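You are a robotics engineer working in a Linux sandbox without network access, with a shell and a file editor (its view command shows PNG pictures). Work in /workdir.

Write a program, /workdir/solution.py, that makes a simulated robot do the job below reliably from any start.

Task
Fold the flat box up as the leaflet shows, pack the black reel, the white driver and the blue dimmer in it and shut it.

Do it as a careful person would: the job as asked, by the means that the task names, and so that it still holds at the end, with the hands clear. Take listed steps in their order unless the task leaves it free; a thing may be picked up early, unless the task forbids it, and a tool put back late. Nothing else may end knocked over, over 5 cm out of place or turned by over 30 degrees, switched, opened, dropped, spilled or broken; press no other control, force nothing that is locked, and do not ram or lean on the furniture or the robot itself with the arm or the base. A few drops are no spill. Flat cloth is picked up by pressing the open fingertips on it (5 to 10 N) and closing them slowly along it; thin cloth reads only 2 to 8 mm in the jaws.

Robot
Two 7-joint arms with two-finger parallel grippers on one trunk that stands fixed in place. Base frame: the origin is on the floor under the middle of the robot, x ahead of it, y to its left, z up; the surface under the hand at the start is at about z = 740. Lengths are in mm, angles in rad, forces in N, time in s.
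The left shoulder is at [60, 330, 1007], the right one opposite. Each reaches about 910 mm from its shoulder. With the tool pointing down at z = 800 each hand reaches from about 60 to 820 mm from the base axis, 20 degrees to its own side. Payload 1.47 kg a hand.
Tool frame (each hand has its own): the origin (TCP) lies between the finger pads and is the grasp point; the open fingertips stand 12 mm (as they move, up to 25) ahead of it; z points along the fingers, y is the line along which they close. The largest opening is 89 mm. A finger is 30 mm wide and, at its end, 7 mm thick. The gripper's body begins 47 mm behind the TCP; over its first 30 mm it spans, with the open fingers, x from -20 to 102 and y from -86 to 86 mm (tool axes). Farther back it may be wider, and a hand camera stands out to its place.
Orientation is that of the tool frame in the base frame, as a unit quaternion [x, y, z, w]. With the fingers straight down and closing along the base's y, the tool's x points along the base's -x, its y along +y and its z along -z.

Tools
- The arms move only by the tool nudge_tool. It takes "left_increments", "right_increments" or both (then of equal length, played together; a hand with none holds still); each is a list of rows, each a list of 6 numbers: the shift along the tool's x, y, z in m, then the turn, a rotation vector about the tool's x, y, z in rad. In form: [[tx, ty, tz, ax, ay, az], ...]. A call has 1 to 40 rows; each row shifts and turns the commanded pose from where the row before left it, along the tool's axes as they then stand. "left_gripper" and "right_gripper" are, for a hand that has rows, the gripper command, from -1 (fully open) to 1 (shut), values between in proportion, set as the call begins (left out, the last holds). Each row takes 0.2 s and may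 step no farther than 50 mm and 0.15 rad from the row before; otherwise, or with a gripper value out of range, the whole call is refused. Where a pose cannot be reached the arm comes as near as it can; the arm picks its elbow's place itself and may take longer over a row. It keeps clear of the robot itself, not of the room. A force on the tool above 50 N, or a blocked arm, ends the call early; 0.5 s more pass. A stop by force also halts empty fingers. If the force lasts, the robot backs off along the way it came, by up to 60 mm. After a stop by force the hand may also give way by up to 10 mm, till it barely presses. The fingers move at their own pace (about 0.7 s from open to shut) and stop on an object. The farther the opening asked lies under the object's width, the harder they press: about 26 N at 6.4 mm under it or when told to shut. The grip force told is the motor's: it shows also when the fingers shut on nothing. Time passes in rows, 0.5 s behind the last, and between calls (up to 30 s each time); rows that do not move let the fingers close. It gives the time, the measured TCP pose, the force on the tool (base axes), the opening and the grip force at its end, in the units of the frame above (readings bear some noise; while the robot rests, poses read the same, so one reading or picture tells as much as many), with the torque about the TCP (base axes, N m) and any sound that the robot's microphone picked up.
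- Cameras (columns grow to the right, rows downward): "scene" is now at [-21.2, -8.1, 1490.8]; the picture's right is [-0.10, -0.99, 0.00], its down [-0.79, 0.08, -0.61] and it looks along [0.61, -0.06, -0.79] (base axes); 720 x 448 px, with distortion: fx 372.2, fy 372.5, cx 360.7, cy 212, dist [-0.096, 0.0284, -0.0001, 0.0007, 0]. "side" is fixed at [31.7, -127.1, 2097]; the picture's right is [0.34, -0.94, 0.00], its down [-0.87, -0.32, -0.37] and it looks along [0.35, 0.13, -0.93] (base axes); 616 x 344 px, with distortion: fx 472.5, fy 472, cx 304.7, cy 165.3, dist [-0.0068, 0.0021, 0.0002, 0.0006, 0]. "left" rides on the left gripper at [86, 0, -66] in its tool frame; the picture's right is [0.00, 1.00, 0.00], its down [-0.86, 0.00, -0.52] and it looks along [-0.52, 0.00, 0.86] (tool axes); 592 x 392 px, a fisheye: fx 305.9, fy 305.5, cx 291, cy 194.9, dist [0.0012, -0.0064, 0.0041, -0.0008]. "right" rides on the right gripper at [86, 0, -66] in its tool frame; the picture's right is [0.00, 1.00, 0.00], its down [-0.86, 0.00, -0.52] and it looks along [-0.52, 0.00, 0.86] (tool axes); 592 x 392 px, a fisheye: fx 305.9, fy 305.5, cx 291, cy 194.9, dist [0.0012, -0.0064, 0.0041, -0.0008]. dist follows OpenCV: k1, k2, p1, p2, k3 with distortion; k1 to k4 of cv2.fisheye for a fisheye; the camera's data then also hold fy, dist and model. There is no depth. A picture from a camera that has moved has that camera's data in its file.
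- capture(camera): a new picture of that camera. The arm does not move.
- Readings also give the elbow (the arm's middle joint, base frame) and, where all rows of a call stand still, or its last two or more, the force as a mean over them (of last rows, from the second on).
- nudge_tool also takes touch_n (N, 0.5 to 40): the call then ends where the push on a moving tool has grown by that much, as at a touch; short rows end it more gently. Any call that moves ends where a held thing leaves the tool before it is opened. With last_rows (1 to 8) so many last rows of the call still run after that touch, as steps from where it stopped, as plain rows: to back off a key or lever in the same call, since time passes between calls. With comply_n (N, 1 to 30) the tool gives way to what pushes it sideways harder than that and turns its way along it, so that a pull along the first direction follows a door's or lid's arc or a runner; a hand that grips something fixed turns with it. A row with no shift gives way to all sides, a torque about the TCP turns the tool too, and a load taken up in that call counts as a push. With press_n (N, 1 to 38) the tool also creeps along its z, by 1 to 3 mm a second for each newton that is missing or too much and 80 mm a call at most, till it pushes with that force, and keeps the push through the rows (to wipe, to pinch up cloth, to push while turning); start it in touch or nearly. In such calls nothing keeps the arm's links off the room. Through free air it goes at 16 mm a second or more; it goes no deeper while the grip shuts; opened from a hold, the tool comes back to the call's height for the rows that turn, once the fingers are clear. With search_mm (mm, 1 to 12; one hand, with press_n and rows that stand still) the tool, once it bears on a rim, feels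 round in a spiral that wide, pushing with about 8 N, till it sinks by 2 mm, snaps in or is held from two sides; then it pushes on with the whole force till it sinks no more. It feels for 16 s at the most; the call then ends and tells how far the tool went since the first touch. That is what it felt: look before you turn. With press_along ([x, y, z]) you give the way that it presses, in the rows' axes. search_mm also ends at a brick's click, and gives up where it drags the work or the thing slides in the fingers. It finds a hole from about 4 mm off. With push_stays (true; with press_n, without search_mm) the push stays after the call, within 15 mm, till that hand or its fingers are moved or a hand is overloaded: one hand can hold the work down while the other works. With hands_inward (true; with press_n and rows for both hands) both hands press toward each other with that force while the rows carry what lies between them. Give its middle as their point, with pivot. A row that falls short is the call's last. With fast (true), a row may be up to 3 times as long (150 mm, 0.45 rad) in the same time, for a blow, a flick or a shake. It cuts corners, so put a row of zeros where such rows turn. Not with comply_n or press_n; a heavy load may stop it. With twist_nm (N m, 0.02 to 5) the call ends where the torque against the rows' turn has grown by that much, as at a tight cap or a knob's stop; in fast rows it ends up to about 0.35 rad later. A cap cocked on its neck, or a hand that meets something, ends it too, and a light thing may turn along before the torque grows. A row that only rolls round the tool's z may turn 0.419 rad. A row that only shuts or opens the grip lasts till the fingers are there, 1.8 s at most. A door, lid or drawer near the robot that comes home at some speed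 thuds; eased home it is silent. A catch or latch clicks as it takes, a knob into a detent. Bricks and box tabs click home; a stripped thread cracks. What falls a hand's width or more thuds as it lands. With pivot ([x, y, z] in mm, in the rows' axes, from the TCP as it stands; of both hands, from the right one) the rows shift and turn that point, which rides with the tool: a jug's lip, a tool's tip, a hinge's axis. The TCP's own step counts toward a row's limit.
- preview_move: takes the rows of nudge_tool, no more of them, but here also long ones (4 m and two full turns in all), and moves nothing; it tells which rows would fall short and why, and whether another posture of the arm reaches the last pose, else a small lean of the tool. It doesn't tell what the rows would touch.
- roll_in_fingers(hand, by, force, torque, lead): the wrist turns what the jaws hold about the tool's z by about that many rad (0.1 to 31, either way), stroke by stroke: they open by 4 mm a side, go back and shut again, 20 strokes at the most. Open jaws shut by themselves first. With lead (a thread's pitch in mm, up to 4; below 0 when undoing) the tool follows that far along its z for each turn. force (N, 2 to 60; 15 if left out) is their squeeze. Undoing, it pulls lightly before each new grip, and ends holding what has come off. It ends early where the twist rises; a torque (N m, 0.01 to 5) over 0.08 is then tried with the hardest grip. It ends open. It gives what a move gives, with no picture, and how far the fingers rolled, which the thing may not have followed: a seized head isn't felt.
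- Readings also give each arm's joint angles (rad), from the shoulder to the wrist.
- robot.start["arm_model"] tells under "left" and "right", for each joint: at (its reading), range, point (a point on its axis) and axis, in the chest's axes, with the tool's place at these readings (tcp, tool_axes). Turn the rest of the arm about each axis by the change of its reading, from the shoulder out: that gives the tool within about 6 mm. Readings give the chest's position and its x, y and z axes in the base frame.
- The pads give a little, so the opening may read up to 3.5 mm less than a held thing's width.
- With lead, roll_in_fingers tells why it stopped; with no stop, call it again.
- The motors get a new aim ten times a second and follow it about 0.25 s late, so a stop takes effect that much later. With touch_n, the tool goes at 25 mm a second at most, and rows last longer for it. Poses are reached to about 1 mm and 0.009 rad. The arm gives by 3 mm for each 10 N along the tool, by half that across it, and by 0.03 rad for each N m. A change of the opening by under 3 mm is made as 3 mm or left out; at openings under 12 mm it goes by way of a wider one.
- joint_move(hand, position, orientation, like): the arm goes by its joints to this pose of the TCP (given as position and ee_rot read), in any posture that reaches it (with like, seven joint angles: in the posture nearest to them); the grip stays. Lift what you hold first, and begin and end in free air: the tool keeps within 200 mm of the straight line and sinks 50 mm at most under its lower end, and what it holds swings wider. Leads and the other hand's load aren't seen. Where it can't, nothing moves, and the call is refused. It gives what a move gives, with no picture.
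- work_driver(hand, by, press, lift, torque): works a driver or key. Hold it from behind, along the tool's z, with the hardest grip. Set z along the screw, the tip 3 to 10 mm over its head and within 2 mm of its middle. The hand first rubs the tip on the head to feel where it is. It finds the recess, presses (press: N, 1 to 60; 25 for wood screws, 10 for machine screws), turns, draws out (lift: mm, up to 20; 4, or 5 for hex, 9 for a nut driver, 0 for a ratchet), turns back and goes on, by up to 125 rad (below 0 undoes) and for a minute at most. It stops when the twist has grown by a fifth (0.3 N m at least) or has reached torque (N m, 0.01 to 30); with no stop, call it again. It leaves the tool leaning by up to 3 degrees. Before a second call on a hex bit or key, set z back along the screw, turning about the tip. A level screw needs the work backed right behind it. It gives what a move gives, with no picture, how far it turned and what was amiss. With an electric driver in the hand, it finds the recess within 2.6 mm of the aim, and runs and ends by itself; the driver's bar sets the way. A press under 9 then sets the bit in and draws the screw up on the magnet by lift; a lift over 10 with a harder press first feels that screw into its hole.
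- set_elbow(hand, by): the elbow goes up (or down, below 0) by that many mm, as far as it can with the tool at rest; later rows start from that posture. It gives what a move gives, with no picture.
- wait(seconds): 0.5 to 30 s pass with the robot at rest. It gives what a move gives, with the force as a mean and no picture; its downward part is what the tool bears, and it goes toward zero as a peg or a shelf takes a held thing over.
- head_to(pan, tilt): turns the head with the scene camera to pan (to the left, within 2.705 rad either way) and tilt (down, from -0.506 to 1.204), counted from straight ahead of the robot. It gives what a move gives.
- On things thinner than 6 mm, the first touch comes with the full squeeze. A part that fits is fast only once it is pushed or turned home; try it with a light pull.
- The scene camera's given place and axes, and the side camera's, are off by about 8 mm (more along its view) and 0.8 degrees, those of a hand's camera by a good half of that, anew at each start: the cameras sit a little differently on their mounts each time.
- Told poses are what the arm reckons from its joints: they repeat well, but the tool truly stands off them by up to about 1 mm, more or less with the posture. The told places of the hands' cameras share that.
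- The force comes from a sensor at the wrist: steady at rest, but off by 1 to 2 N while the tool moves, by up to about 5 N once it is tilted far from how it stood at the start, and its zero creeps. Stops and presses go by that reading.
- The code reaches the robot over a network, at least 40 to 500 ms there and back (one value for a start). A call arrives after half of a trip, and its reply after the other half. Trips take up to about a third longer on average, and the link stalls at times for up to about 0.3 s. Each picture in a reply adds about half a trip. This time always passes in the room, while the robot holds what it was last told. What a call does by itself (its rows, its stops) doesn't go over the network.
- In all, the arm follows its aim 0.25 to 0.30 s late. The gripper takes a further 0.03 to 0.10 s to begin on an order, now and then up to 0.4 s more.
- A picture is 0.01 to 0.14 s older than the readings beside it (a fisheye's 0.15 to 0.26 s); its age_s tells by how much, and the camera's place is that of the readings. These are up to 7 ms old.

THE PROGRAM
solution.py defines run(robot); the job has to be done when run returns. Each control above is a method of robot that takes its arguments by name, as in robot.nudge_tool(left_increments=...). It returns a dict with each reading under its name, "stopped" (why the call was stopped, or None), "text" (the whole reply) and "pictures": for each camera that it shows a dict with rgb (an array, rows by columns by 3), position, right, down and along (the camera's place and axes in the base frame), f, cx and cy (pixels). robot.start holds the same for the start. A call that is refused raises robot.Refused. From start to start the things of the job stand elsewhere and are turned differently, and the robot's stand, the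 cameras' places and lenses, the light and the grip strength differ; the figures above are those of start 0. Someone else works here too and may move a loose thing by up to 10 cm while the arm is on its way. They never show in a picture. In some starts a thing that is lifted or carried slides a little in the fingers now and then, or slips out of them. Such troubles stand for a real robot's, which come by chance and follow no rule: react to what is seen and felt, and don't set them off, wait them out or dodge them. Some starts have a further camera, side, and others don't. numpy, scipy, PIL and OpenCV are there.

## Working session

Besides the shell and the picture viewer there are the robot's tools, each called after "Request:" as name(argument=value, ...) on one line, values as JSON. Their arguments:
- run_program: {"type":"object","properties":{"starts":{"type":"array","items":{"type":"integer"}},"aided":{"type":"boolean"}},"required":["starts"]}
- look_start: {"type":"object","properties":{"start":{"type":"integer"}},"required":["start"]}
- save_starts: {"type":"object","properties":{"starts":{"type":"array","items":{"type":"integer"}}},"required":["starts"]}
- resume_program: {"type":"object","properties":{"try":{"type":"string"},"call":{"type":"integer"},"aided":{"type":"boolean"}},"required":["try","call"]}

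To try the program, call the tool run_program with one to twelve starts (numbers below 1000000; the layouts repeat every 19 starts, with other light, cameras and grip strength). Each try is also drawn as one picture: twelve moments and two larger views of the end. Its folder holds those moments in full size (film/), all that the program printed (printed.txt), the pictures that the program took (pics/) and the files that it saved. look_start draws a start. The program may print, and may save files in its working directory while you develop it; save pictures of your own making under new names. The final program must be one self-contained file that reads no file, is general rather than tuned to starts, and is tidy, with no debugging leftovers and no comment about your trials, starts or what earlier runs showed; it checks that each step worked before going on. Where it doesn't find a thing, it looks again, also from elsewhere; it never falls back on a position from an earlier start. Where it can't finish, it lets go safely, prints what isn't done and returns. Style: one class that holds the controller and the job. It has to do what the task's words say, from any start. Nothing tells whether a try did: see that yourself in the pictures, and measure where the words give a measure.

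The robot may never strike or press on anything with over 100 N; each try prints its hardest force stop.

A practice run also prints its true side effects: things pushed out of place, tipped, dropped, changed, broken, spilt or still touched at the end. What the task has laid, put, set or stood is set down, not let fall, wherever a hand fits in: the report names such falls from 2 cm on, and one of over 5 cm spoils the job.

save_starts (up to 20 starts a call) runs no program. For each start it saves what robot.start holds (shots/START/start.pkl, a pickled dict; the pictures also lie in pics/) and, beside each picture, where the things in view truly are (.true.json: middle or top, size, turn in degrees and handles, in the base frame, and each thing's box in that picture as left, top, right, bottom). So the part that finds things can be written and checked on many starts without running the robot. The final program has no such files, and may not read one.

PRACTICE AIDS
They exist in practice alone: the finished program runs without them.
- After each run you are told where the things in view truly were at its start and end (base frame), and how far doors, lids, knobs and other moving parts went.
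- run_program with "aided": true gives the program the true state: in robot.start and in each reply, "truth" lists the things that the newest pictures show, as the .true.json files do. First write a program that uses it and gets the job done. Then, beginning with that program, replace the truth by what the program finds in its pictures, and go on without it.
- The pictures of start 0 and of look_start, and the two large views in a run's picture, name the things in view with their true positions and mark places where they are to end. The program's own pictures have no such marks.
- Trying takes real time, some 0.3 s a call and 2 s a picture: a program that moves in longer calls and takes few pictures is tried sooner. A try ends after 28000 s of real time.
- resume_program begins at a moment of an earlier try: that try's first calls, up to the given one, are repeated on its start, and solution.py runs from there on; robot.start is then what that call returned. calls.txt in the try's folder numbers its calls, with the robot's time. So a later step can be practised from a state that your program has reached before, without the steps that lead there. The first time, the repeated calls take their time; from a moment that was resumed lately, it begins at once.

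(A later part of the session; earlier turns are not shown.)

```bash
cd /workdir && cat dev/src/4_job.py
```

```text
    def make_room(self, steps):
        """Slides the box, and moves things aside, until the first step can be done; tells in which way."""
        for tries_left in range(6, -1, -1):
            self.survey()
            margins = [min(self.way_margin(way, self.pose[None], self.loose_items())[0], 20) for way in steps[0].ways]
            if max(margins) >= 0 or not tries_left:
                break
            goal, margin = self.best_place(steps, self.loose_items())
            if margin < 4 and self.loose_items():
                free_goal, free_margin = self.best_place(steps, {})
                if free_margin > margin + 4:
                    self.move_aside(free_goal)
                    continue
            if margin < max(margins) + 2:
                break
            self.slide(goal)
        if max(margins) < -7:
            raise RuntimeError("there is no room for the hands")
        return steps[0].ways[int(np.argmax(margins))]

    @staticmethod
    def hold(hand, point, tilt, force=30):
        return SimpleNamespace(hand=hand, point=(*point, CARD)[:3], tilt=lean(hand, tilt), force=force)

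    @staticmethod
    def reach(hand, spin, opening, *stops):
        """Outer stops (point, tilt) of a working hand's path, beginning with the place where it waits."""
        return SimpleNamespace(hand=hand, spin=spin, opening=opening, stops=stops)

    def take_stand(self, way):
        """Brings the hands over the box, looks at it again and holds it down."""
        if way.holds:
            self.travel({hold.hand: self.frame(180).at((*hold.point[:2], HOVER), tilt=hold.tilt)
                         for hold in way.holds}, 0)
        for reach in way.reaches:
            point, tilt = reach.stops[0]
            self.travel({reach.hand: self.frame(reach.spin).at(point, tip(reach.opening), tilt)}, reach.opening)
        self.track(HANDS)
        if way.holds:
            self.press(way.holds)

    def sliding_ways(self):
        """The flat blank is slid under two fingers; once a wall stands, the box is taken by that."""
        if self.fold["near side"] < 80:
            return [SimpleNamespace(holds=[self.hold("right", (0, -60), 15, 15), self.hold("left", (0, 210), 10, 15)],
                                    reaches=[])]
        stops = [((-81, -30, z), UPRIGHT) for z in (HOVER, 24)]
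        return [SimpleNamespace(holds=[], reaches=[self.reach(hand, 90 * SIDE[hand], 30, *stops)]) for hand in HANDS]

    def slide(self, goal):
        ends = np.array([self.pose, goal])
        way = max(self.sliding_ways(), key=lambda way: self.way_margin(way, ends, self.loose_items()).min())
        self.take_stand(way)
        for reach in way.reaches:
            self.pinch(reach)
        change, centre = goal - self.pose, placed((0, 0, 0), self.pose)
        if way.holds:
            change *= 1 + min(1.0, 7 / norm(change * (1, 1, 1.7)))

        def path(position, rotation):
            return [(centre + (*change[:2] * t, 0) + rz(change[2] * t).apply(position - centre),
                     rz(change[2] * t) * rotation) for t in (0.25, 0.5, 0.75, 1)]

        self.move({part.hand: path(*self.aim[part.hand]) for part in way.holds + way.reaches},
                  step=5, turn=2, touch_n=30 if way.holds else 15)
        for reach in way.reaches:
            self.grip(reach.hand, reach.opening)

    def pinch(self, reach):
        """Takes an upright wall between the jaws."""
        if self.move({reach.hand: [self.frame(reach.spin).at(reach.stops[1][0])]}, touch_n=6):
            raise RuntimeError("the fingers met the top of the wall")
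        if not 0.5 < self.grip(reach.hand, 0) < 14:
            raise RuntimeError("the wall is not in the jaws")

    # ------------------------------------------------------------------ folding

    def lifting_way(self, panel, length, offset, hand, spin, opening, hold, gap=7):
        """A panel is lifted at its free edge, length from its crease and offset along it."""
        outward, crease = np.array(PANELS[panel][1]), PANELS[panel][2]
        origin = outward * crease + np.abs(outward[::-1]) * offset
        outside = origin + outward * (length + gap + 15)
        stops = ((*outside, HOVER), UPRIGHT), ((*outside, 0), UPRIGHT), ((*origin - 15 * outward, 20), UPRIGHT)
        return SimpleNamespace(holds=[hold] if hold else [], reaches=[self.reach(hand, spin, opening, *stops)],
                               panel=panel, length=length, gap=gap, hand=hand, opening=opening,
                               axes=(spin, origin, np.degrees(np.arctan2(*-outward[::-1]))))

    def get_under(self, way):
        """Walks the open fingers under the edge of a flat panel; tells how far off the edge was.

        The panel lies toward -x of the working axes.  One finger lifts the edge a little by
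        friction, the other stays on the table and takes it over from below.
        """
        hand, axes, half = way.hand, self.frame(*way.axes), way.opening / 2 + 2
        first, second = tip(way.opening, 15, half), tip(way.opening, 15, -half)
        askew, x = rz(-4) * rx(-1), -way.length - way.gap
        self.move({hand: [axes.at((x, half, 100), first, askew), axes.at((x, half, 4), first, askew)]}, step=25)
        self.move({hand: [axes.at((x + 1, half, -1.5), first, askew)]}, step=3)
        for _ in range(4):
            if axes.push(hand)[2] < -1.5:
                break
            self.shift(hand, (0, 0, -1.2))
        ground = axes.where(hand, first)[2]

        x = 2 - way.length
        for _ in range(6):
            self.move({hand: [axes.at((x, half, ground + 0.5), first, askew)]}, step=3)
            if axes.push(hand)[0] > 7:
                break
            x += min(0.8 * (8 - axes.push(hand)[0]), 4)
        off = axes.where(hand, first)[0] + way.length
        if abs(off) > 6:
            raise RuntimeError("the fingers missed the edge of the " + way.panel)

        rock = rx(np.degrees(5.3 / (2 * half)))
        self.move({hand: [axes.at((x + 0.5, half, ground + 7.5), first, rz(-4) * rock)]}, step=2, rest=1)
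        self.move({hand: [axes.at((x + 0.5, half, ground + 7.5), first, rock),
                          axes.at((x + 0.5, -half, ground + 2.2), second, rz(6) * rock),
                          axes.at((x + 1, -half, ground + 6.2), second, rz(6))]}, step=2)
        return off

    def swing_up(self, way, until=90):
        """Swings a panel up on the fingers' edges; tells how far off its crease was."""
        hand, axes, length = way.hand, self.frame(*way.axes), way.length
        angle, off = self.fold[way.panel] + (0.77 * self.fold["lid"] if way.panel == "back wall" else 0), 0
        flat = angle < np.degrees(8 / length)
        if flat:
            angle, off = np.degrees(13 / length), self.get_under(way)

        def on_edge(a, away=0):
            radius = length - (6 * (1 - a / 110) if length < 60 else 6 * min(1, a / 1.4 / angle) + a / 15)
            point = (off * (1 if length < 150 else cos(a)) - radius * cos(a) - away, 0,
                     2 + radius * sin(a) - 10 * (a / 90) ** 2)
            return axes.at(point, tip(way.opening, 15, above=5), ry(-min(a - angle + 5, 15)))

        if not flat:
            self.move({hand: [on_edge(angle, length * (1 - cos(angle)) + way.gap + 6)]}, step=20)
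        self.move({hand: [on_edge(a) for a in np.linspace(angle, until, 8 + int(length / 35))]},
                  step=4 if length < 60 else 6)
        return off

    def crease_upright(self, way, radius, wait):
        """Folds a panel far over and holds it there, so that it springs back to upright."""
        off = self.swing_up(way)
        hand, axes, edge = way.hand, self.frame(*way.axes), tip(way.opening, 15)
        points = [np.array([off - radius * cos(a) - 1.5 * sin(a), 0, 1.5 + radius * sin(a) - 1.5 * cos(a)])
                  for a in np.linspace(90, self.overfold[way.panel], 5)]
        path = [axes.at(point, edge, ry(-6)) for point in points]
        self.move({hand: path}, step=8)
        aim = points[-1]
        for _ in range(6):
            short = points[-1] - axes.where(hand, edge)
            if short[2] > -0.7 or axes.push(hand)[2] < -25:
                break
            aim = aim + 1.3 * short
            self.move({hand: [axes.at(aim, edge, ry(-6))]}, step=4)
        self.call("wait", seconds=wait)
        self.move({hand: path[::-1] + [axes.at((-25, 0, 40), edge), axes.at((-25, 0, HOVER), edge)]}, step=15)
        self.fold[way.panel] = 95.0
        self.fold.update({name: -42.0 for name, panel in PANELS.items() if panel[0] == way.panel})

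    def is_upright(self, panel):
        """Measures a side or a wing; if it sprang back too far, the next try folds it farther."""
        end, kind = panel.split()
        ears = [f"{end} {which} ear" for which in ("front", "back")] if kind == "side" else []
        views = [self.survey(), self.look_down("left", (0, 0 if ears else 190))]
        for name in [panel] + ears:
            self.read_hinges(views[1:], {name: range(0, 110, 3) if name == panel else range(-70, 30, 4)})
        self.fit(views, [panel] + ears)
        if self.fold[panel] > 70:
            self.overfold[panel] = min(self.overfold[panel] + (93 if ears else 89) - self.fold[panel], 170)
        return self.fold[panel] >= 89.5

    @staticmethod
    def ear_stop(ear, angle):
        """Where the shut fingers stand, and how they lean, to push an ear to an angle."""
        signs = np.array([ENDS[ear.split()[0]], PANELS[ear][1][1]])
        behind = np.array([cos(angle), sin(angle)])
        point = (81.5, 83.2) + 40 * np.array([-sin(angle), cos(angle)]) + behind * (1.5 + np.abs(behind) @ (15, 6))
        x, y = behind * signs
        return (*point * signs, 11), Rotation.from_rotvec(np.radians(12) * np.array([-y, x, 0]))

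    def ear_way(self, ear, spin):
        hand = "left" if "back" in ear else "right"
        hold = self.hold("right", (0, -130), 15, 15) if hand == "left" else self.hold("left", (0, 45), 35)
        stops = [self.ear_stop(ear, angle) for angle in (-56, 0, 90, 163)]
        waiting = ((*stops[0][0][:2], HOVER), stops[0][1])
        return SimpleNamespace(holds=[hold], reaches=[self.reach(hand, spin, 0, waiting, *stops)],
                               panel=ear, hand=hand, spin=spin)

    def fold_ear(self, way):
        """Sweeps an ear far inward; after a front ear, nudges its side wall square again."""
        hand, axes = way.hand, self.frame(way.spin)
        stops = [self.ear_stop(way.panel, a) for a in np.linspace(min(self.fold[way.panel] - 12, -56), 163, 13)]
        path = [axes.at(point, tilt=tilt) for point, tilt in stops]
        over = [axes.at((*point[:2], 70), tilt=tilt) for point, tilt in stops]
        self.move({hand: [over[0], path[0]]}, step=20, rest=0)
        self.move({hand: path[1:]}, step=10, rest=17)
        self.move({hand: path[-2:5:-1] + [over[6]]}, step=20, rest=0)
        self.fold[way.panel] = 92.0
        if "front" in way.panel:
            sign = ENDS[way.panel.split()[0]]
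            self.move({hand: [axes.at((sign * x, -60, z), tip(0, -15 * sign))
                              for x, z in ((97, 70), (97, 35), (79.5, 35), (97, 35))]}, step=8)

    def is_ear_in(self, ear):
        """An ear shows in the box's outline while it is out; once in, its cut edge is a dark line on the card."""
        side = PANELS[ear][0]
        views = [self.survey(), self.look_down("left", (0, 130 if "back" in ear else -20), 240)]
        self.read_hinges(views[1:], {ear: range(-68, 93, 8)})
        self.fit(views, [side])
        red = views[1]["colour"][..., 0]
        lines = cv2.GaussianBlur(np.log(cv2.morphologyEx(red, cv2.MORPH_CLOSE, np.ones((9, 9))) / red), (0, 0), 1.5)

        def darkness(angle):
            points = self.rim({**self.fold, ear: angle})[0][self.owner == ear]
            top = points[points[:, 2] > points[:, 2].max() - 4]
            return np.median(sample(lines, self.project(views[1], placed(top, self.pose)), 0))

        if self.fold[ear] > 10:
            self.fold[ear] = max(range(11, 108, 3), key=darkness)
        return self.fold[ear] > 80

    def front_way(self):
        way = self.lifting_way("front wall", 105, 0, "right", -90, 70, self.hold("left", (0, 45), 35))
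        way.later = [self.reach("right", 180, 40, ((0, -199, 36), rx(35)), ((0, -104, 64), rx(55)),
                                ((0, -78, 58), rx(55)), ((0, -68, 20), UPRIGHT))]
        return way

    def roll_front(self, way):
        """Raises the front wall, rolls the inner wall over between the jaws and presses its tabs home."""
        if self.fold["front wall"] < 30:
            self.swing_up(way)
            self.shift("right", rz(self.pose[2]).apply((0, -70, 15)), rest=0)
            self.shift("right", (0, 0, 55), rest=0)
            self.fold["front wall"] = 45.0
        axes = self.frame(180)

        def jaws(y, z, tilt, opening=40):
            return axes.at((0, y, z), tip(opening, y=-opening / 2), rx(tilt))

        lower = 12 if self.fold["wall top"] + self.fold["inner wall"] > 40 else 0
        self.travel({"right": jaws(-215, 130, 35)}, 40)
        self.move({"right": [jaws(-215, 25, 35)]}, rest=0)
        self.move({"right": [jaws(-175, 35 - lower, 40), jaws(-115, 48 - 1.5 * lower, 55)]}, step=10)
        self.move({"right": [jaws(-100, 46 - lower, 55), jaws(-89, 42, 55)]}, step=5)
        self.move({"right": [jaws(-88, 40, 25), jaws(-88, 36, 0)]}, step=5, turn=4.5)
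        for opening, z in ((40, 26), (33, 18), (29, 13), (29, 7), (23, 7.5), (17, 8), (0, 8)):
            self.move({"right": [jaws(-88, z, 0, max(opening, 10))]}, opening, step=3, rest=3)
        for _ in range(6):
            if self.state["right_grip_width"] < 11.5:
                break
            # The tabs drag on the floor: the arm helps the jaws and takes some of the weight off.
            lacking = (0, -12, 3) - axes.push("right")
            self.shift("right", rz(self.pose[2]).apply(np.clip(lacking * (0, 0.7, 0.35), -3, 2)), step=2, rest=4)
        self.move({"right": [jaws(-88, 9, 0, self.state["right_grip_width"])]}, step=2)
        self.fold.update({"front wall": 90.0, "wall top": 85.0, "inner wall": 95.0})
        self.grip("right", 30)
        self.move({"right": [axes.at((0, -80, WALL_HEIGHT + 15))]}, step=15, rest=0)
        self.grip("right", 0)
        self.press([self.hold("right", (0, -80, WALL_HEIGHT + 1), 0, 22)])
        self.call("wait", seconds=5)

    def is_front_locked(self):
        self.park()
        views = [self.picture("scene"), self.look_down("right", (0, -20))]
        if self.clicks < 2:
            self.read_hinges(views, {"front wall": range(0, 91, 6), "wall top": range(0, 86, 17),
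                                     "inner wall": range(0, 96, 19)})
        self.fit(views, ["front wall"])
        return self.clicks >= 2 and self.fold["front wall"] > 84

    def crease_flap(self, way):
        """Creases the flap only to upright: its spring against the inner wall will keep the lid shut."""
< truncated lines 275-307 >
... radius * sin(angle), 35)
                       for angle, radius in ((18, 59), (30, 61), (45, 64), (60, 66), (78, 66), (96, 66))))
        self.pinch(way.reaches[1])
        self.swing_up(way, 58)
        # The hand leans far back while its body passes the lid's end.
        if not self.move({"left": behind((190, 162, 60), (143, 80, 60), (144, 50, 48)) + arc}, step=5, turn=4, touch_n=12):
            self.call("wait", seconds=8)
            self.move({"left": arc[:1:-1]}, step=8, rest=0)
        self.move({"left": behind((160, 40, 35), (240, 43, 35), (266, 200, 35))}, step=12)
        self.fold.update({"back wall": 45.0, "lid": 30.0})

    def measure_lid(self):
        ranges = {"back wall": range(0, 91, 6), "lid": range(0, 97, 6)}
        self.park()
        view = self.picture("scene")
        self.read_hinges([view], ranges)
        views = [view if self.overlap(view) > 0.78 else self.survey(), self.look_down("right", (0, -40), 330)]
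        self.read_hinges(views, ranges)
        self.fit(views)
        return views

    def is_back_up(self):
        self.measure_lid()
        return self.fold["back wall"] > 30

    # ------------------------------------------------------------------ packing

    def in_box(self, pose):
        return rz(-self.pose[2]).apply((*pose[:2] - self.pose[:2], 0))[:2]

    def loose_items(self):
        return {name: pose for name, pose in self.items.items() if np.abs(self.in_box(pose)).max() > 80}

    def look_for(self, name):
        """Finds a thing with the head camera or, failing that, with the right hand's."""
        self.survey()
        for point in ((0, -20), (0, -260), (130, -260), (-60, -420), (120, -420)):
            if name in self.items:
                break
            found = self.find_item(self.look_down("right", point, 330), name, placed((*point, 0), self.pose), 250, 2)
            if found is not None:
                self.items[name] = found
        if name not in self.items:
            raise RuntimeError(f"the {name} is not to be seen")
        return self.items[name]

    def choose_grasp(self, name):
        """The spin on the thing and the tilt with which the right hand has the most room, and that room."""
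        pose, opening = self.items[name], ITEMS[name].size[1] + 18
        others = {other: place for other, place in self.items.items() if other != name}
        centres, radii = self.hand_shape(opening)
        walls = placed(self.rim(self.fold)[0], self.pose)

        def room(spin, tilt, height):
            position, rotation = self.grasp_pose(name, pose, spin, tilt, height)
            gap = np.min(norm((position + rotation.apply(centres))[:, None] - walls).min(1) - radii)
            stance = self.grasp_pose(name, (0, 0, 0), spin, tilt, height)
            return min(self.margin("right", stance, opening, pose[None], others)[0], gap, 25)

        grasps = [(spin, tilt, min(room(spin, tilt, height) for height in (5, 40, 80)))
                  for spin in range(0, 360, 20 if name == "black reel" else 180) for tilt in (0, -10, 20, 30)]
        return max(grasps, key=lambda grasp: grasp[2] - abs(grasp[1]) / 2 - abs(wrap(pose[2] + grasp[0] - 180)) / 100)

    def grasp_pose(self, name, pose, spin, tilt, height=0):
        axes = self.frame(spin, turn=spin - 180, box=pose)
        return axes.at((0, 0, 2.5 + 15 * abs(sin(tilt)) + height), tip(ITEMS[name].size[1]), ry(-tilt))

    def pick(self, name):
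        """Takes a thing in the right hand after a close look; tells the hand's tilt."""
        seen, width = self.look_for(name), ITEMS[name].size[1]
        floor = 0 if name in self.loose_items() else CARD
        spin, tilt, room = self.choose_grasp(name)
        if room < -25:
            raise RuntimeError(f"the hand cannot get at the {name}")
        self.travel({"right": self.grasp_pose(name, seen, spin, tilt, 80)}, WIDEST)
        pose = self.find_item(self.picture("right"), name, seen, 30, 0.8, floor)
        if pose is None or norm(pose[:2] - seen[:2]) > 15 or abs(wrap(2 * (pose[2] - seen[2]))) > 50:
            del self.items[name]
            raise RuntimeError(f"the {name} is no longer where it was")
        pose[2] = seen[2] + wrap(2 * (pose[2] - seen[2])) / 2
        self.move({"right": [self.grasp_pose(name, pose, spin, tilt, 60)]}, width + 18)
        if self.move({"right": [self.grasp_pose(name, pose, spin, tilt, floor)]}, touch_n=7):
            raise RuntimeError(f"the fingers met something on their way down to the {name}")
        if abs(self.grip("right", width - 7) - width + 1) > 3.5:
            self.grip("right", width + 18)
            raise RuntimeError(f"the {name} is not in the jaws")
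        del self.items[name]
        self.taken_from = self.aim["right"]
        return tilt

    def set_down(self, floor):
        """Lowers what the right hand holds until it rests, and opens the jaws."""
        drop = self.tool("right")[0][2] - TABLE - floor - 18
        touched = self.shift("right", (0, 0, -drop), step=3, touch_n=4)
        self.taken_from = None
        self.grip("right", self.state["right_grip_width"] + 13)
        self.rise("right")
        if not touched:
            raise RuntimeError("no floor was felt under the hand")

    def carry(self, name, goal, tilt, height):
        """Carries a thing to above a pose, first drawing back from the leaflet."""
        target = self.grasp_pose(name, goal, 180, tilt, height)
        position, rotation = self.aim["right"]
        self.move({"right": [(np.r_[position[:2], target[0][2]], rotation)]}, step=12)
        corner = np.r_[min(position[0], target[0][0] + 40), min(position[1], target[0][1]), target[0][2]]
        self.travel({"right": (corner, target[1])}, step=25)
        self.travel({"right": target}, step=25)
        if abs(self.state["right_grip_width"] - ITEMS[name].size[1] + 1) > 3.5:
            raise RuntimeError(f"the {name} slipped out of the jaws")

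    def move_aside(self, box):
        """Moves the thing that is nearest to a box pose to a free spot farther off."""
        loose = self.loose_items()
        front = placed((0, -140, 0), box)[:2]
        name = min(loose, key=lambda item: norm(loose[item][:2] - front))
        start = np.r_[loose.pop(name)[:2], TABLE]
        spots = self.cells[self.room[..., 0] > 60][::7]
        reach = norm(spots[:, :2] - self.shoulder["right"][:2])
        spots = spots[(reach > 300) & (reach < 620) & (spots[:, 1] < min(front[1], self.pose[1] - 140) - 260)
                      & (self.gaps(spots[:, None], 0, loose).min(0) > 90)]
        if not len(spots):
            raise RuntimeError(f"there is no free spot for the {name}")
        self.carry(name, (*spots[norm(spots - start).argmin(), :2], 0), self.pick(name), 30)
        self.set_down(0)

    def pack(self, name, _way):
        tilt = self.pick(name)

        def slot():
            return (*placed((*ITEMS[name].place, 0), self.pose)[:2], self.pose[2])

        self.carry(name, slot(), tilt, WALL_HEIGHT + 16)
        self.track(("scene", "right"))
        self.move({"right": [self.grasp_pose(name, slot(), 180, tilt, WALL_HEIGHT)]}, step=12)
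        self.set_down(CARD)
        self.laid.add(name)

    def is_packed(self, name):
        """A thing that only fell into the box is taken up again, if the hand has room for that."""
        self.survey()
        found = self.find_item(self.look_down("right", (0, -10)), name, self.pose, 70, 1, CARD)
        if found is None:
            return False
        self.items[name] = found
        length, width, _ = ITEMS[name].size
        axes = np.abs(rz(0 if name == "black reel" else found[2] - self.pose[2]).as_matrix()[:2, :2])
        inside = np.max(np.abs(self.in_box(found) - (0, 2)) + axes @ (length / 2, width / 2)) < 69
        return inside and (name in self.laid or self.choose_grasp(name)[2] < -5)

    # ------------------------------------------------------------------ shutting

    def shutting_way(self):
        stops = [((0, y, z), rx(-tilt)) for y, z, tilt in ((280, 190, 50), (240, 51, 59), (81, 51, 59), (50, 45, 10))]
        return SimpleNamespace(holds=[self.hold("right", (0, -81, WALL_HEIGHT), 60, 15)],
                               reaches=[self.reach("left", 180, 30, *stops)],
                               later=[self.reach("right", 180, 0, ((0, -130, 62), rx(60)), ((0, -53, 77), rx(50)))])

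    def shut(self, _way):
        """The left hand swings the lid over and presses it home while the right tucks the flap in."""
        box = self.frame(180)

        def astride(lid, opening=80, away=0):
            """One finger of the open hand backs the back wall, the other bears on the lid."""
            spans = np.array([self.on_lid(90, lid, distance) for distance in np.arange(10, 100, 0.5)]) - (0, 88, 38)
            _, y, z = spans[np.abs(norm(spans) - opening - 1).argmin()]
            return box.at(np.add((0, 88, 38), away), tip(opening, y=opening / 2), rx(-np.degrees(np.arctan2(z, -y))))

        def tucking(*points):
            return [box.at((0, y, z), tip(50, y=-25), rx(50)) for y, z in points]

        def gently(paths, opening=None):
            if self.move(paths, opening, step=4, turn=2, touch_n=12):
                self.move({"left": [astride(50, 30, (0, 150, 40))]}, step=12)
                raise RuntimeError("the lid catches on something")

        # The wings pass the back ears only once the back wall is upright, so the push begins close to the crease.
        arc = [astride(50, 30, self.on_lid(wall, 50, 20) - self.on_lid(90, 50, 20)) for wall in range(25, 91, 13)]
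        self.move({"left": [astride(50, 30, (0, 160, 0)), arc[0]]}, 30, step=15)
        gently({"left": arc})
        for lid, opening in ((53, 45), (58, 62), (64, 80), (71, 80)):
            gently({"left": [astride(lid, opening)]}, opening)
        self.move({"right": [box.at((0, y, 62), tilt=rx(60)) for y in (-86, -130)]}, step=10, rest=0)
        self.move({"right": tucking((-155, 60), (-140, 115), (-93, 115))}, 50, step=12)
        self.move({"right": tucking((-93, 94), (-87, 85), (-78, 79), (-68, 77))}, step=4)
        self.move({"left": [astride(78)], "right": tucking((-69, 56))}, step=3)
        self.move({"left": [astride(81)], "right": tucking((-80, 61))}, step=3, rest=0)
        self.move({"right": tucking((-140, 70))}, step=8)
        self.move({"left": [astride(91)]}, step=3, turn=1.7, touch_n=10)
        self.fold.update({"back wall": 88.0, "lid": 92.0, "flap": 88.0})
        self.shift("left", rz(self.pose[2]).apply((0, 15, 15)), step=4)

    def is_shut(self):
        self.call("wait", seconds=5)
        views = self.measure_lid()
        self.read_hinges(views, {"flap": range(16, 89, 8)})
        return self.fold["back wall"] > 75 and self.fold["back wall"] + self.fold["lid"] > 177 and self.fold["flap"] > 70

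    # ------------------------------------------------------------------ the job

    def steps(self):
        """The job in the leaflet's order: what is done, in which ways it can be, how, and how it is checked."""
        def step(name, ways, act, check):
            return SimpleNamespace(name=name, ways=ways, act=act, check=check)

        yield step("measure the blank", [], self.calibrate, lambda: self.calibrated)
        spins = {"near": (180, 0), "far": (0, 180)}
        for end, sign in ENDS.items():
            panel = end + " side"
            ways = [self.lifting_way(panel, 48.5, 35 * SIDE[hand], hand, spin, 50,
                                     self.hold(OTHER[hand], (-30 * sign, -20 * SIDE[hand]), 30))
                    for spin in spins[end] for hand in HANDS[::-1]]
            yield step("fold up the " + panel, ways, partial(self.crease_upright, radius=35, wait=20),
                       partial(self.is_upright, panel))
        for which, end in itertools.product(("back", "front"), ("far", "near")):
            ear = f"{end} {which} ear"
            yield step("fold in the " + ear, [self.ear_way(ear, spin) for spin in spins[end]], self.fold_ear,
                       partial(self.is_ear_in, ear))
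        yield step("roll the front wall over", [self.front_way()], self.roll_front, self.is_front_locked)
        for end, sign in ENDS.items():
            panel = end + " wing"
            ways = [self.lifting_way(panel, 40.4, 243, "left", spin, 46, self.hold("right", (-30 * sign, 192), 28))
                    for spin in spins[end]]
            yield step("fold up the " + panel, ways, partial(self.crease_upright, radius=29, wait=3),
                       partial(self.is_upright, panel))
        yield step("crease the flap", [self.lifting_way("flap", 40, 0, "left", 270, 50, self.hold("right", (0, 190), 33))],
                   self.crease_flap, self.is_flap_creased)
        yield step("raise the back wall", [self.lid_way()], self.raise_back, self.is_back_up)
        for name in ITEMS:
            yield step("pack the " + name, [], partial(self.pack, name), partial(self.is_packed, name))
        yield step("shut the lid", [self.shutting_way()], self.shut, self.is_shut)

    def attempt(self, steps):
        """Tries the first of the steps once and tells whether it worked."""
        step, way = steps[0], None
        try:
            if step.ways:
                way = self.make_room(steps)
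                self.take_stand(way)
            step.act(way)
        except RuntimeError as trouble:
            print(f"While trying to {step.name}: {trouble}")
        for _ in range(3):
            try:
                self.let_go([hold.hand for hold in way.holds] if way else [])
                return step.check()
            except RuntimeError as trouble:
                print(f"After trying to {step.name}: {trouble}")
        raise RuntimeError("the work cannot be checked")

    def let_go(self, last=()):
        """Puts a carried thing back where it was taken from and parks the hands, those named last."""
        if self.taken_from and self.state["right_grip_force"] > 5:
            self.shift("right", (0, 0, TABLE + WALL_HEIGHT + 40 - self.tool("right")[0][2]), step=12)
            position, rotation = self.taken_from
            self.travel({"right": (np.r_[position[:2], self.aim["right"][0][2]], rotation)}, step=25)
            self.set_down(0)
        self.taken_from = None
        self.park(sorted(HANDS, key=lambda hand: hand in last))

    def run(self):
        todo = list(self.steps())
        try:
            while todo:
                if not any(self.attempt([step for step in todo if step.ways or step is todo[0]]) for _ in range(6)):
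                    raise RuntimeError("it did not work in six tries")
                todo.pop(0)
            self.park()
            print("The box is folded, packed and shut.")
        except RuntimeError as trouble:
            print(f"Stopped: {trouble}. Not done: {', '.join(step.name for step in todo) or 'parking the hands'}.")
            with contextlib.suppress(RuntimeError):
                self.let_go()


def run(robot):
    BoxJob(robot).run()
```

```bash
cd /workdir && sed -n 272,310p dev/src/4_job.py; cat dev/src/0_head.py dev/src/1_init.py
```

```text
    def crease_flap(self, way):
        """Creases the flap only to upright: its spring against the inner wall will keep the lid shut."""
        self.swing_up(way)
        self.shift(way.hand, rz(self.pose[2]).apply((0, 40, 10)), rest=0)
        self.fold["flap"] = 45.0

    def is_flap_creased(self):
        views = [self.survey(), self.look_down("left", (0, 270))]
        self.read_hinges(views[1:], {"flap": range(0, 90, 3)})
        self.fit(views, ["flap"])
        return self.fold["flap"] > 22

    def lid_way(self):
        way = self.lifting_way("back wall", 214, 0, "left", 270, 70, None, gap=42)
        way.reaches[0].stops = (*way.reaches[0].stops[:2], *(((0, y, z), rx(-tilt)) for y, z, tilt in (
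            (198, 150, 60), (150, 67, 60), (155, 12, 35), (92, 58, 35), (252, 34, 35), (280, 190, 35))))
        way.reaches.append(self.reach("right", 180, 30, ((0, -83, HOVER), UPRIGHT), ((0, -83, 12), UPRIGHT)))
        way.later = [self.reach("right", 180, 50, ((*item.place, 8), UPRIGHT), ((*item.place, 80), UPRIGHT))
                     for item in ITEMS.values()]
        return way

    @staticmethod
    def on_lid(wall, lid, distance):
        """The point on the lid's outer face at a distance from its crease."""
        return np.array([0, 86.5 + 49.3 * cos(wall) + distance * cos(wall + lid) + 1.5 * sin(wall + lid),
                         1.5 + 49.3 * sin(wall) + distance * sin(wall + lid) - 1.5 * cos(wall + lid)])

    def raise_back(self, way):
        """Holds the box by its front wall, lifts the lid, slides down behind it and swings the back wall upright."""
        axes, edge = self.frame(*way.axes), tip(way.opening, 15)

        def behind(*stops):
            return [axes.at((86.5 - y, 0, z), edge, ry(-tilt)) for y, z, tilt in stops]

        arc = behind(*((86.5 + radius * cos(angle), 1.5 + radius * sin(angle), 35)
                       for angle, radius in ((18, 59), (30, 61), (45, 64), (60, 66), (78, 66), (96, 66))))
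        self.pinch(way.reaches[1])
        self.swing_up(way, 58)
"""Fold the flat mailer box, pack the reel, the driver and the dimmer in it and shut it.

Lengths are in mm, angles in degrees, forces in N.  The box frame has its origin on the
table under the middle of the box's floor; y points to the lid, x away from the robot.
"""
import contextlib
import itertools
import re
from functools import partial
from types import SimpleNamespace

import cv2
import numpy as np
from scipy.optimize import least_squares
from scipy.spatial.transform import Rotation

HANDS = ("left", "right")
SIDE = {"left": 1, "right": -1}
OTHER = {"left": "right", "right": "left"}
UPRIGHT = Rotation.identity()
DOWN = Rotation.from_quat([0, 1, 0, 0])
WIDEST = 88.9
UPPER_ARM, FOREARM, WRIST_OFFSET, HAND_LENGTH = 297.7, 351.2, 76.0, 247.0
PARKED = {"left": (390, 470, 1160), "right": (420, -300, 1160)}
PARKED_JOINTS = {"left": [-0.4, -0.34, 0, 1.83, 0, 1.66, -1.97], "right": [0.08, -0.34, 0, 1.83, 0, 1.66, -1.49]}

TABLE = 740.0
CELL = 4.0
HOVER = 110
CARD = 3.0
WALL_HEIGHT = 52.5

# Length, width and height of each thing, and its place in the box.
ITEMS = {
    "black reel": SimpleNamespace(size=(56, 56, 16), place=(-33, 28)),
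    "white driver": SimpleNamespace(size=(80, 34, 18), place=(0, -35)),
    "blue dimmer": SimpleNamespace(size=(52, 34, 19), place=(34, 30)),
}

# Panels of the blank: parent, direction away from the parent, place of the crease, outline.
# Of a panel on the middle line, and of a pair of panels, only the far half is listed.
ENDS = {"near": -1, "far": 1}
MIDDLE_PANELS = {
    "floor": (None, None, 0, [(81.5, -86.5), (81.5, 86.5)]),
    "front wall": ("floor", (0, -1), 86.5, [(81.5, -86.5), (81.5, -135.7)]),
    "wall top": ("front wall", (0, -1), 135.7, [(78.4, -135.7), (78.4, -142.4)]),
    "inner wall": ("wall top", (0, -1), 142.4,
                   [(78.4, -142.4), (75.6, -188.6), (61, -188.6), (60, -191.6), (28, -191.6), (27, -188.6)]),
    "back wall": ("floor", (0, 1), 86.5, [(81.5, 86.5), (81.5, 135.8)]),
    "lid": ("back wall", (0, 1), 135.8, [(77, 135.8), (77, 299)]),
    "flap": ("lid", (0, 1), 299, [(71.8, 299), (60.4, 339)]),
}
PAIRED_PANELS = {
    "side": ("floor", (1, 0), 81.5, [(81.5, -83.2), (130, -83.2), (130, 83.2), (81.5, 83.2)]),
    "front ear": ("side", (0, -1), 83.2, [(83.2, -83.2), (128, -83.2), (128, -123), (117.7, -142.6), (83.2, -142.6)]),
    "back ear": ("side", (0, 1), 83.2, [(84.7, 83.2), (128, 83.2), (128, 120.5), (118, 139.8), (84.7, 139.8)]),
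    "wing": ("lid", (1, 0), 77,
             [(77, 141.5), (87, 146), (97, 154), (106, 166), (117.4, 188), (117.4, 276), (77, 292)]),
}
PANELS = {
    **{name: (parent, way, crease, half + [(-x, y) for x, y in half[::-1]])
       for name, (parent, way, crease, half) in MIDDLE_PANELS.items()},
    **{f"{end} {name}": (f"{end} side" if parent == "side" else parent, (sign * way[0], way[1]), crease,
                         [(sign * x, y) for x, y in outline])
       for end, sign in ENDS.items() for name, (parent, way, crease, outline) in PAIRED_PANELS.items()},
}


def rx(angle):
    return Rotation.from_rotvec([np.radians(angle), 0, 0])


def ry(angle):
    return Rotation.from_rotvec([0, np.radians(angle), 0])


def rz(angle):
    return Rotation.from_rotvec([0, 0, np.radians(angle)])


def sin(angle):
    return np.sin(np.radians(angle))


def cos(angle):
    return np.cos(np.radians(angle))


def wrap(angle):
    return (angle + 180) % 360 - 180


def norm(vectors):
    return np.linalg.norm(vectors, axis=-1)


def unit(vectors):
    return vectors / norm(vectors)[..., None]


def tip(opening=0, x=0, y=0, above=0):
    """A point at the fingertips, counted from the TCP of a hand that points down."""
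    return np.array([x, y, above + 30 - np.sqrt(55 ** 2 - (opening / 2 - 9) ** 2)])


def lean(hand, angle):
    """The tilt that leans a hand toward its own side."""
    return rx(-SIDE[hand] * angle)


def placed(points, pose):
    """Box-frame points in the base frame, for one box pose (x, y, yaw) or an array of them."""
    points, pose = np.asarray(points, float), np.asarray(pose, float)
    x, y, yaw = (pose[..., i, None] if pose.ndim > 1 else pose[i] for i in range(3))
    px, py, pz = np.moveaxis(points, -1, 0)
    return np.stack(np.broadcast_arrays(x + cos(yaw) * px - sin(yaw) * py,
                                        y + sin(yaw) * px + cos(yaw) * py, TABLE + pz), -1)


def along_outline(corners, step):
    """Evenly spaced points on an outline and its directions there."""
    corners = np.array(corners, float)
    points, directions = [], []
    for a, b in zip(corners, np.roll(corners, -1, 0)):
        count = max(1, round(norm(b - a) / step))
        points += [a + (b - a) * (i + 0.5) / count for i in range(count)]
        directions += [(b - a) / norm(b - a)] * count
    return np.array(points), np.array(directions)


def sample(image, pixels, outside=np.nan):
    """Image values at an array of (column, row) places."""
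    flat = np.asarray(pixels, np.float32).reshape(-1, pixels.shape[-2], 2)
    values = np.concatenate([cv2.remap(image, flat[i:i + 30000], None, cv2.INTER_LINEAR, borderValue=[outside] * 4)
                             for i in range(0, len(flat), 30000)])
    return values.reshape(pixels.shape[:-1] + image.shape[2:])


def distance_from(mask):
    """Distance of every map cell from a region, negative inside it."""
    outside, inside = (cv2.distanceTransform(np.uint8(part), cv2.DIST_L2, 5) for part in (mask == 0, mask != 0))
    return np.clip(outside - inside, -250, 250) * np.float32(CELL)


class BoxJob:
    """Controller and job.  A step that goes wrong raises RuntimeError and is tried again."""

    def __init__(self, robot):
        self.robot = robot
        self.state = robot.start
        chest, axes = np.array(self.state["chest position"]), np.array(self.state["chest axes"])
        arms = self.state["arm_model"]
        self.shoulder = {hand: chest + arms[hand]["point"][0] @ axes for hand in HANDS}
        self.roll_sign = {hand: np.sign(np.dot(arms[hand]["axis"][6], arms[hand]["tool_axes"][2])) for hand in HANDS}
        self.aim = {hand: self.tool(hand) for hand in HANDS}
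        self.tare = {hand: np.zeros(3) for hand in HANDS}
        self.taken_from = None
        self.clicks = 0

        self.mount = {camera: np.zeros(6) for camera in ("scene", *HANDS)}
        self.calibrated = False
        self.grey = {camera: np.full(3, 95, np.float32) for camera in self.mount}
        self.cells = np.stack(np.meshgrid(np.arange(100, 1000, CELL), np.arange(-700, 850, CELL), [TABLE],
                                          indexing="ij"), -1)[:, :, 0]
        self.bare_table = self.cells[60:150:3, 60:300:3].reshape(-1, 3)
        self.room = None
        self.overview = None
        self.items = {}
        self.laid = set()

        self.pose = None
        self.fold = dict.fromkeys(PANELS, 0.0)
        self.overfold = {f"{end} {kind}": angle for end in ENDS for kind, angle in (("side", 156), ("wing", 163))}
        self.edges = {name: along_outline(panel[3], 4) for name, panel in PANELS.items()}
        self.owner = np.array([name for name in PANELS for _ in self.edges[name][0]])

    # ------------------------------------------------------------------ moving

    def call(self, control, **arguments):
        try:
            reply = getattr(self.robot, control)(**arguments)
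        except self.robot.Refused as refusal:
            raise RuntimeError(f"{control} was refused: {refusal}") from refusal
        if "left_position" in reply:
            self.state = reply
        self.clicks += sum(line.count("click") for line in reply["text"].splitlines() if line.startswith("heard"))
        return reply

    def tool(self, hand):
        return np.array(self.state[hand + "_position"]), Rotation.from_quat(self.state[hand + "_ee_rot"])

    def force(self, hand):
        return self.state[hand + "_contact_force"] - self.tare[hand]

    def frame(self, spin, origin=(0, 0), turn=0, box=None):
        """Working axes on the box, or on whatever has the pose box, for a hand spun by spin.

        at() gives the tool pose that puts a fingertip point on a point of these axes; where() and
        push() tell in these axes where a hand's fingertip point is and what force the hand exerts.
        """
        box = self.pose if box is None else box
        zero, axes = placed((*origin, 0), box), rz(box[2] + turn)
        straight = rz(spin - turn) * DOWN

        def at(point, finger=tip(), tilt=UPRIGHT):
            return zero + axes.apply(point - tilt.apply(finger)), axes * tilt * straight

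        def where(hand, finger=tip()):
            position, rotation = self.tool(hand)
            return axes.inv().apply(position + (rotation * straight.inv()).apply(finger) - zero)

        return SimpleNamespace(at=at, where=where, push=lambda hand: -axes.inv().apply(self.force(hand)))

    def move(self, paths, opening=None, step=40, turn=7.5, rest=2, **options):
        """Moves the hands in step through their lists of poses; step and turn are per row.

        Tells whether the move ended at a touch that was asked for.
        """
        self.overview = None
        rows, ends = {hand: [] for hand in paths}, []
        for hand in paths:
            if norm(self.force(hand)) < 1.2:
                self.aim[hand] = self.tool(hand)
        for goals in zip(*paths.values()):
            legs = {hand: (goal[0] - self.aim[hand][0], (self.aim[hand][1].inv() * goal[1]).as_rotvec())
                    for hand, goal in zip(paths, goals)}
            count = 1 + int(max(max(norm(shift) / step, np.degrees(norm(swing)) / turn)
                                for shift, swing in legs.values()))
            for (hand, (shift, swing)), goal in zip(legs.items(), goals):
                axes = self.aim[hand][1] * Rotation.from_rotvec(np.outer(np.arange(count) / count, swing))
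                rows[hand] += (np.c_[axes.inv().apply(shift) / 1000, np.tile(swing, (count, 1))] / count).tolist()
                self.aim[hand] = goal
            ends.append(count + (ends[-1] if ends else 0))

        if opening is not None:
            options.update({hand + "_gripper": float(np.clip(1 - 2 * opening / WIDEST, -1, 1)) for hand in paths})
        for first in range(0, ends[-1] + rest, 40):
            batch = {hand + "_increments": (rows[hand] + [[0.0] * 6] * rest)[first:first + 40] for hand in paths}
            reply = self.call("nudge_tool", **batch, **options)
            if reply["stopped"] or "out of reach" in reply["text"]:
                break
        else:
            return False

        before = dict(self.aim)
        self.aim.update({hand: self.tool(hand) for hand in (HANDS if reply["stopped"] else paths)})
        if "held thing left" in reply["text"] and not self.taken_from:
            # Card that slides off both pads stops the call and takes the other hand's push away.
            for hand in set(HANDS) - set(paths):
                self.move({hand: [before[hand]]})
            row = re.search(r"stopped in row (\d+)", reply["text"])
            leg = min(np.searchsorted(ends, first + (int(row.group(1)) if row else 40)), len(ends) - 1)
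            return self.move({hand: path[leg:] for hand, path in paths.items()}, opening, step, turn, rest, **options)
        if "touch_n" in options and reply["stopped"] and "held thing left" not in reply["text"]:
            return True
        raise RuntimeError(reply["stopped"] or "a pose is out of reach")

    def shift(self, hand, by, **options):
        position, rotation = self.aim[hand]
        return self.move({hand: [(position + by, rotation)]}, **options)

    def grip(self, hand, opening):
        self.shift(hand, 0, opening=opening, rest=5)
        return self.state[hand + "_grip_width"]

    def travel(self, goals, opening=None, step=40):
        """Goes through free air, rolling each wrist the way round that its last joint allows."""
        paths = {}
        for hand, (position, rotation) in goals.items():
            start, axes = self.aim[hand] = self.tool(hand)
            change = axes.inv() * rotation
            roll = 2 * np.degrees(np.arctan2(*change.as_quat()[2:]))
            swing = (change * rz(-roll)).as_rotvec()
            needed = (self.posture(hand, position, *rotation.as_matrix().T[::2])[2]
                      - self.roll_sign[hand] * np.degrees(self.state[hand + "_joint angles"][6]))
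            roll = needed + wrap(roll - needed)
            paths[hand] = [(start + (position - start) * t, axes * Rotation.from_rotvec(swing * t) * rz(roll * t))
                           for t in (0.25, 0.5, 0.75, 1)]
        self.move(paths, opening, step)
        for hand in goals:
            self.tare[hand] = np.array(self.state[hand + "_contact_force"])

    def rise(self, hand):
        """Lets go of the card and lifts a hand clear of the box."""
        if self.tool(hand)[0][2] > TABLE + HOVER:
            return
        if self.state[hand + "_grip_force"] > 5 and self.state[hand + "_grip_width"] > 0.5:
            self.grip(hand, self.state[hand + "_grip_width"] + 20)
        if norm(self.force(hand)) > 3:
            self.move({hand: [(self.tool(hand)[0] + (0, 0, 1), self.aim[hand][1])]}, step=4, rest=0)
        self.shift(hand, (0, 0, TABLE + HOVER + 30 - self.aim[hand][0][2]), step=25, rest=0)

    def park(self, hands=HANDS):
        """Lifts the hands out of the head camera's view, into a known posture."""
        goals = {hand: (np.array(PARKED[hand], float), rz(90 * SIDE[hand]) * DOWN) for hand in hands
                 if norm(self.tool(hand)[0] - PARKED[hand]) > 10}
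        for hand in goals:
            self.rise(hand)
        if goals:
            with contextlib.suppress(RuntimeError):
                self.travel(goals)
        for hand, (position, rotation) in goals.items():
            drift = np.abs(np.subtract(self.state[hand + "_joint angles"], PARKED_JOINTS[hand])).max()
            if drift > 0.5 or norm(self.tool(hand)[0] - position) > 10:
                self.call("joint_move", hand=hand, position=position.tolist(),
                          orientation=rotation.as_quat().tolist(), like=PARKED_JOINTS[hand])
                self.aim[hand] = self.tool(hand)

    def press(self, holds):
        """Lowers shut fingers on the card until they press straight down with their force."""
        def above(hold, height):
            corner = np.abs(hold.tilt.as_matrix()[2, :2]) @ (15, 4.5)
            return self.frame(180).at(np.add(hold.point, (0, 0, corner + height)), tilt=hold.tilt)

        if self.move({hold.hand: [above(hold, 5)] for hold in holds}, rest=1, touch_n=8):
            raise RuntimeError("something is under the holding finger")
        self.move({hold.hand: [above(hold, -3)] for hold in holds}, step=3)
        for _ in range(6):
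            excess = {hold.hand: self.force(hold.hand) - (0, 0, hold.force) for hold in holds}
            if all(abs(force[2]) < 3 and norm(force[:2]) < 2.5 for force in excess.values()):
                return
            self.move({hand: [(self.aim[hand][0] + np.clip(force, -12, 10) * (0.6, 0.6, 0.4), self.aim[hand][1])]
                       for hand, force in excess.items()}, step=3)
        if any(self.force(hold.hand)[2] < hold.force / 2 for hold in holds):
            raise RuntimeError("the holding finger found no card")
```

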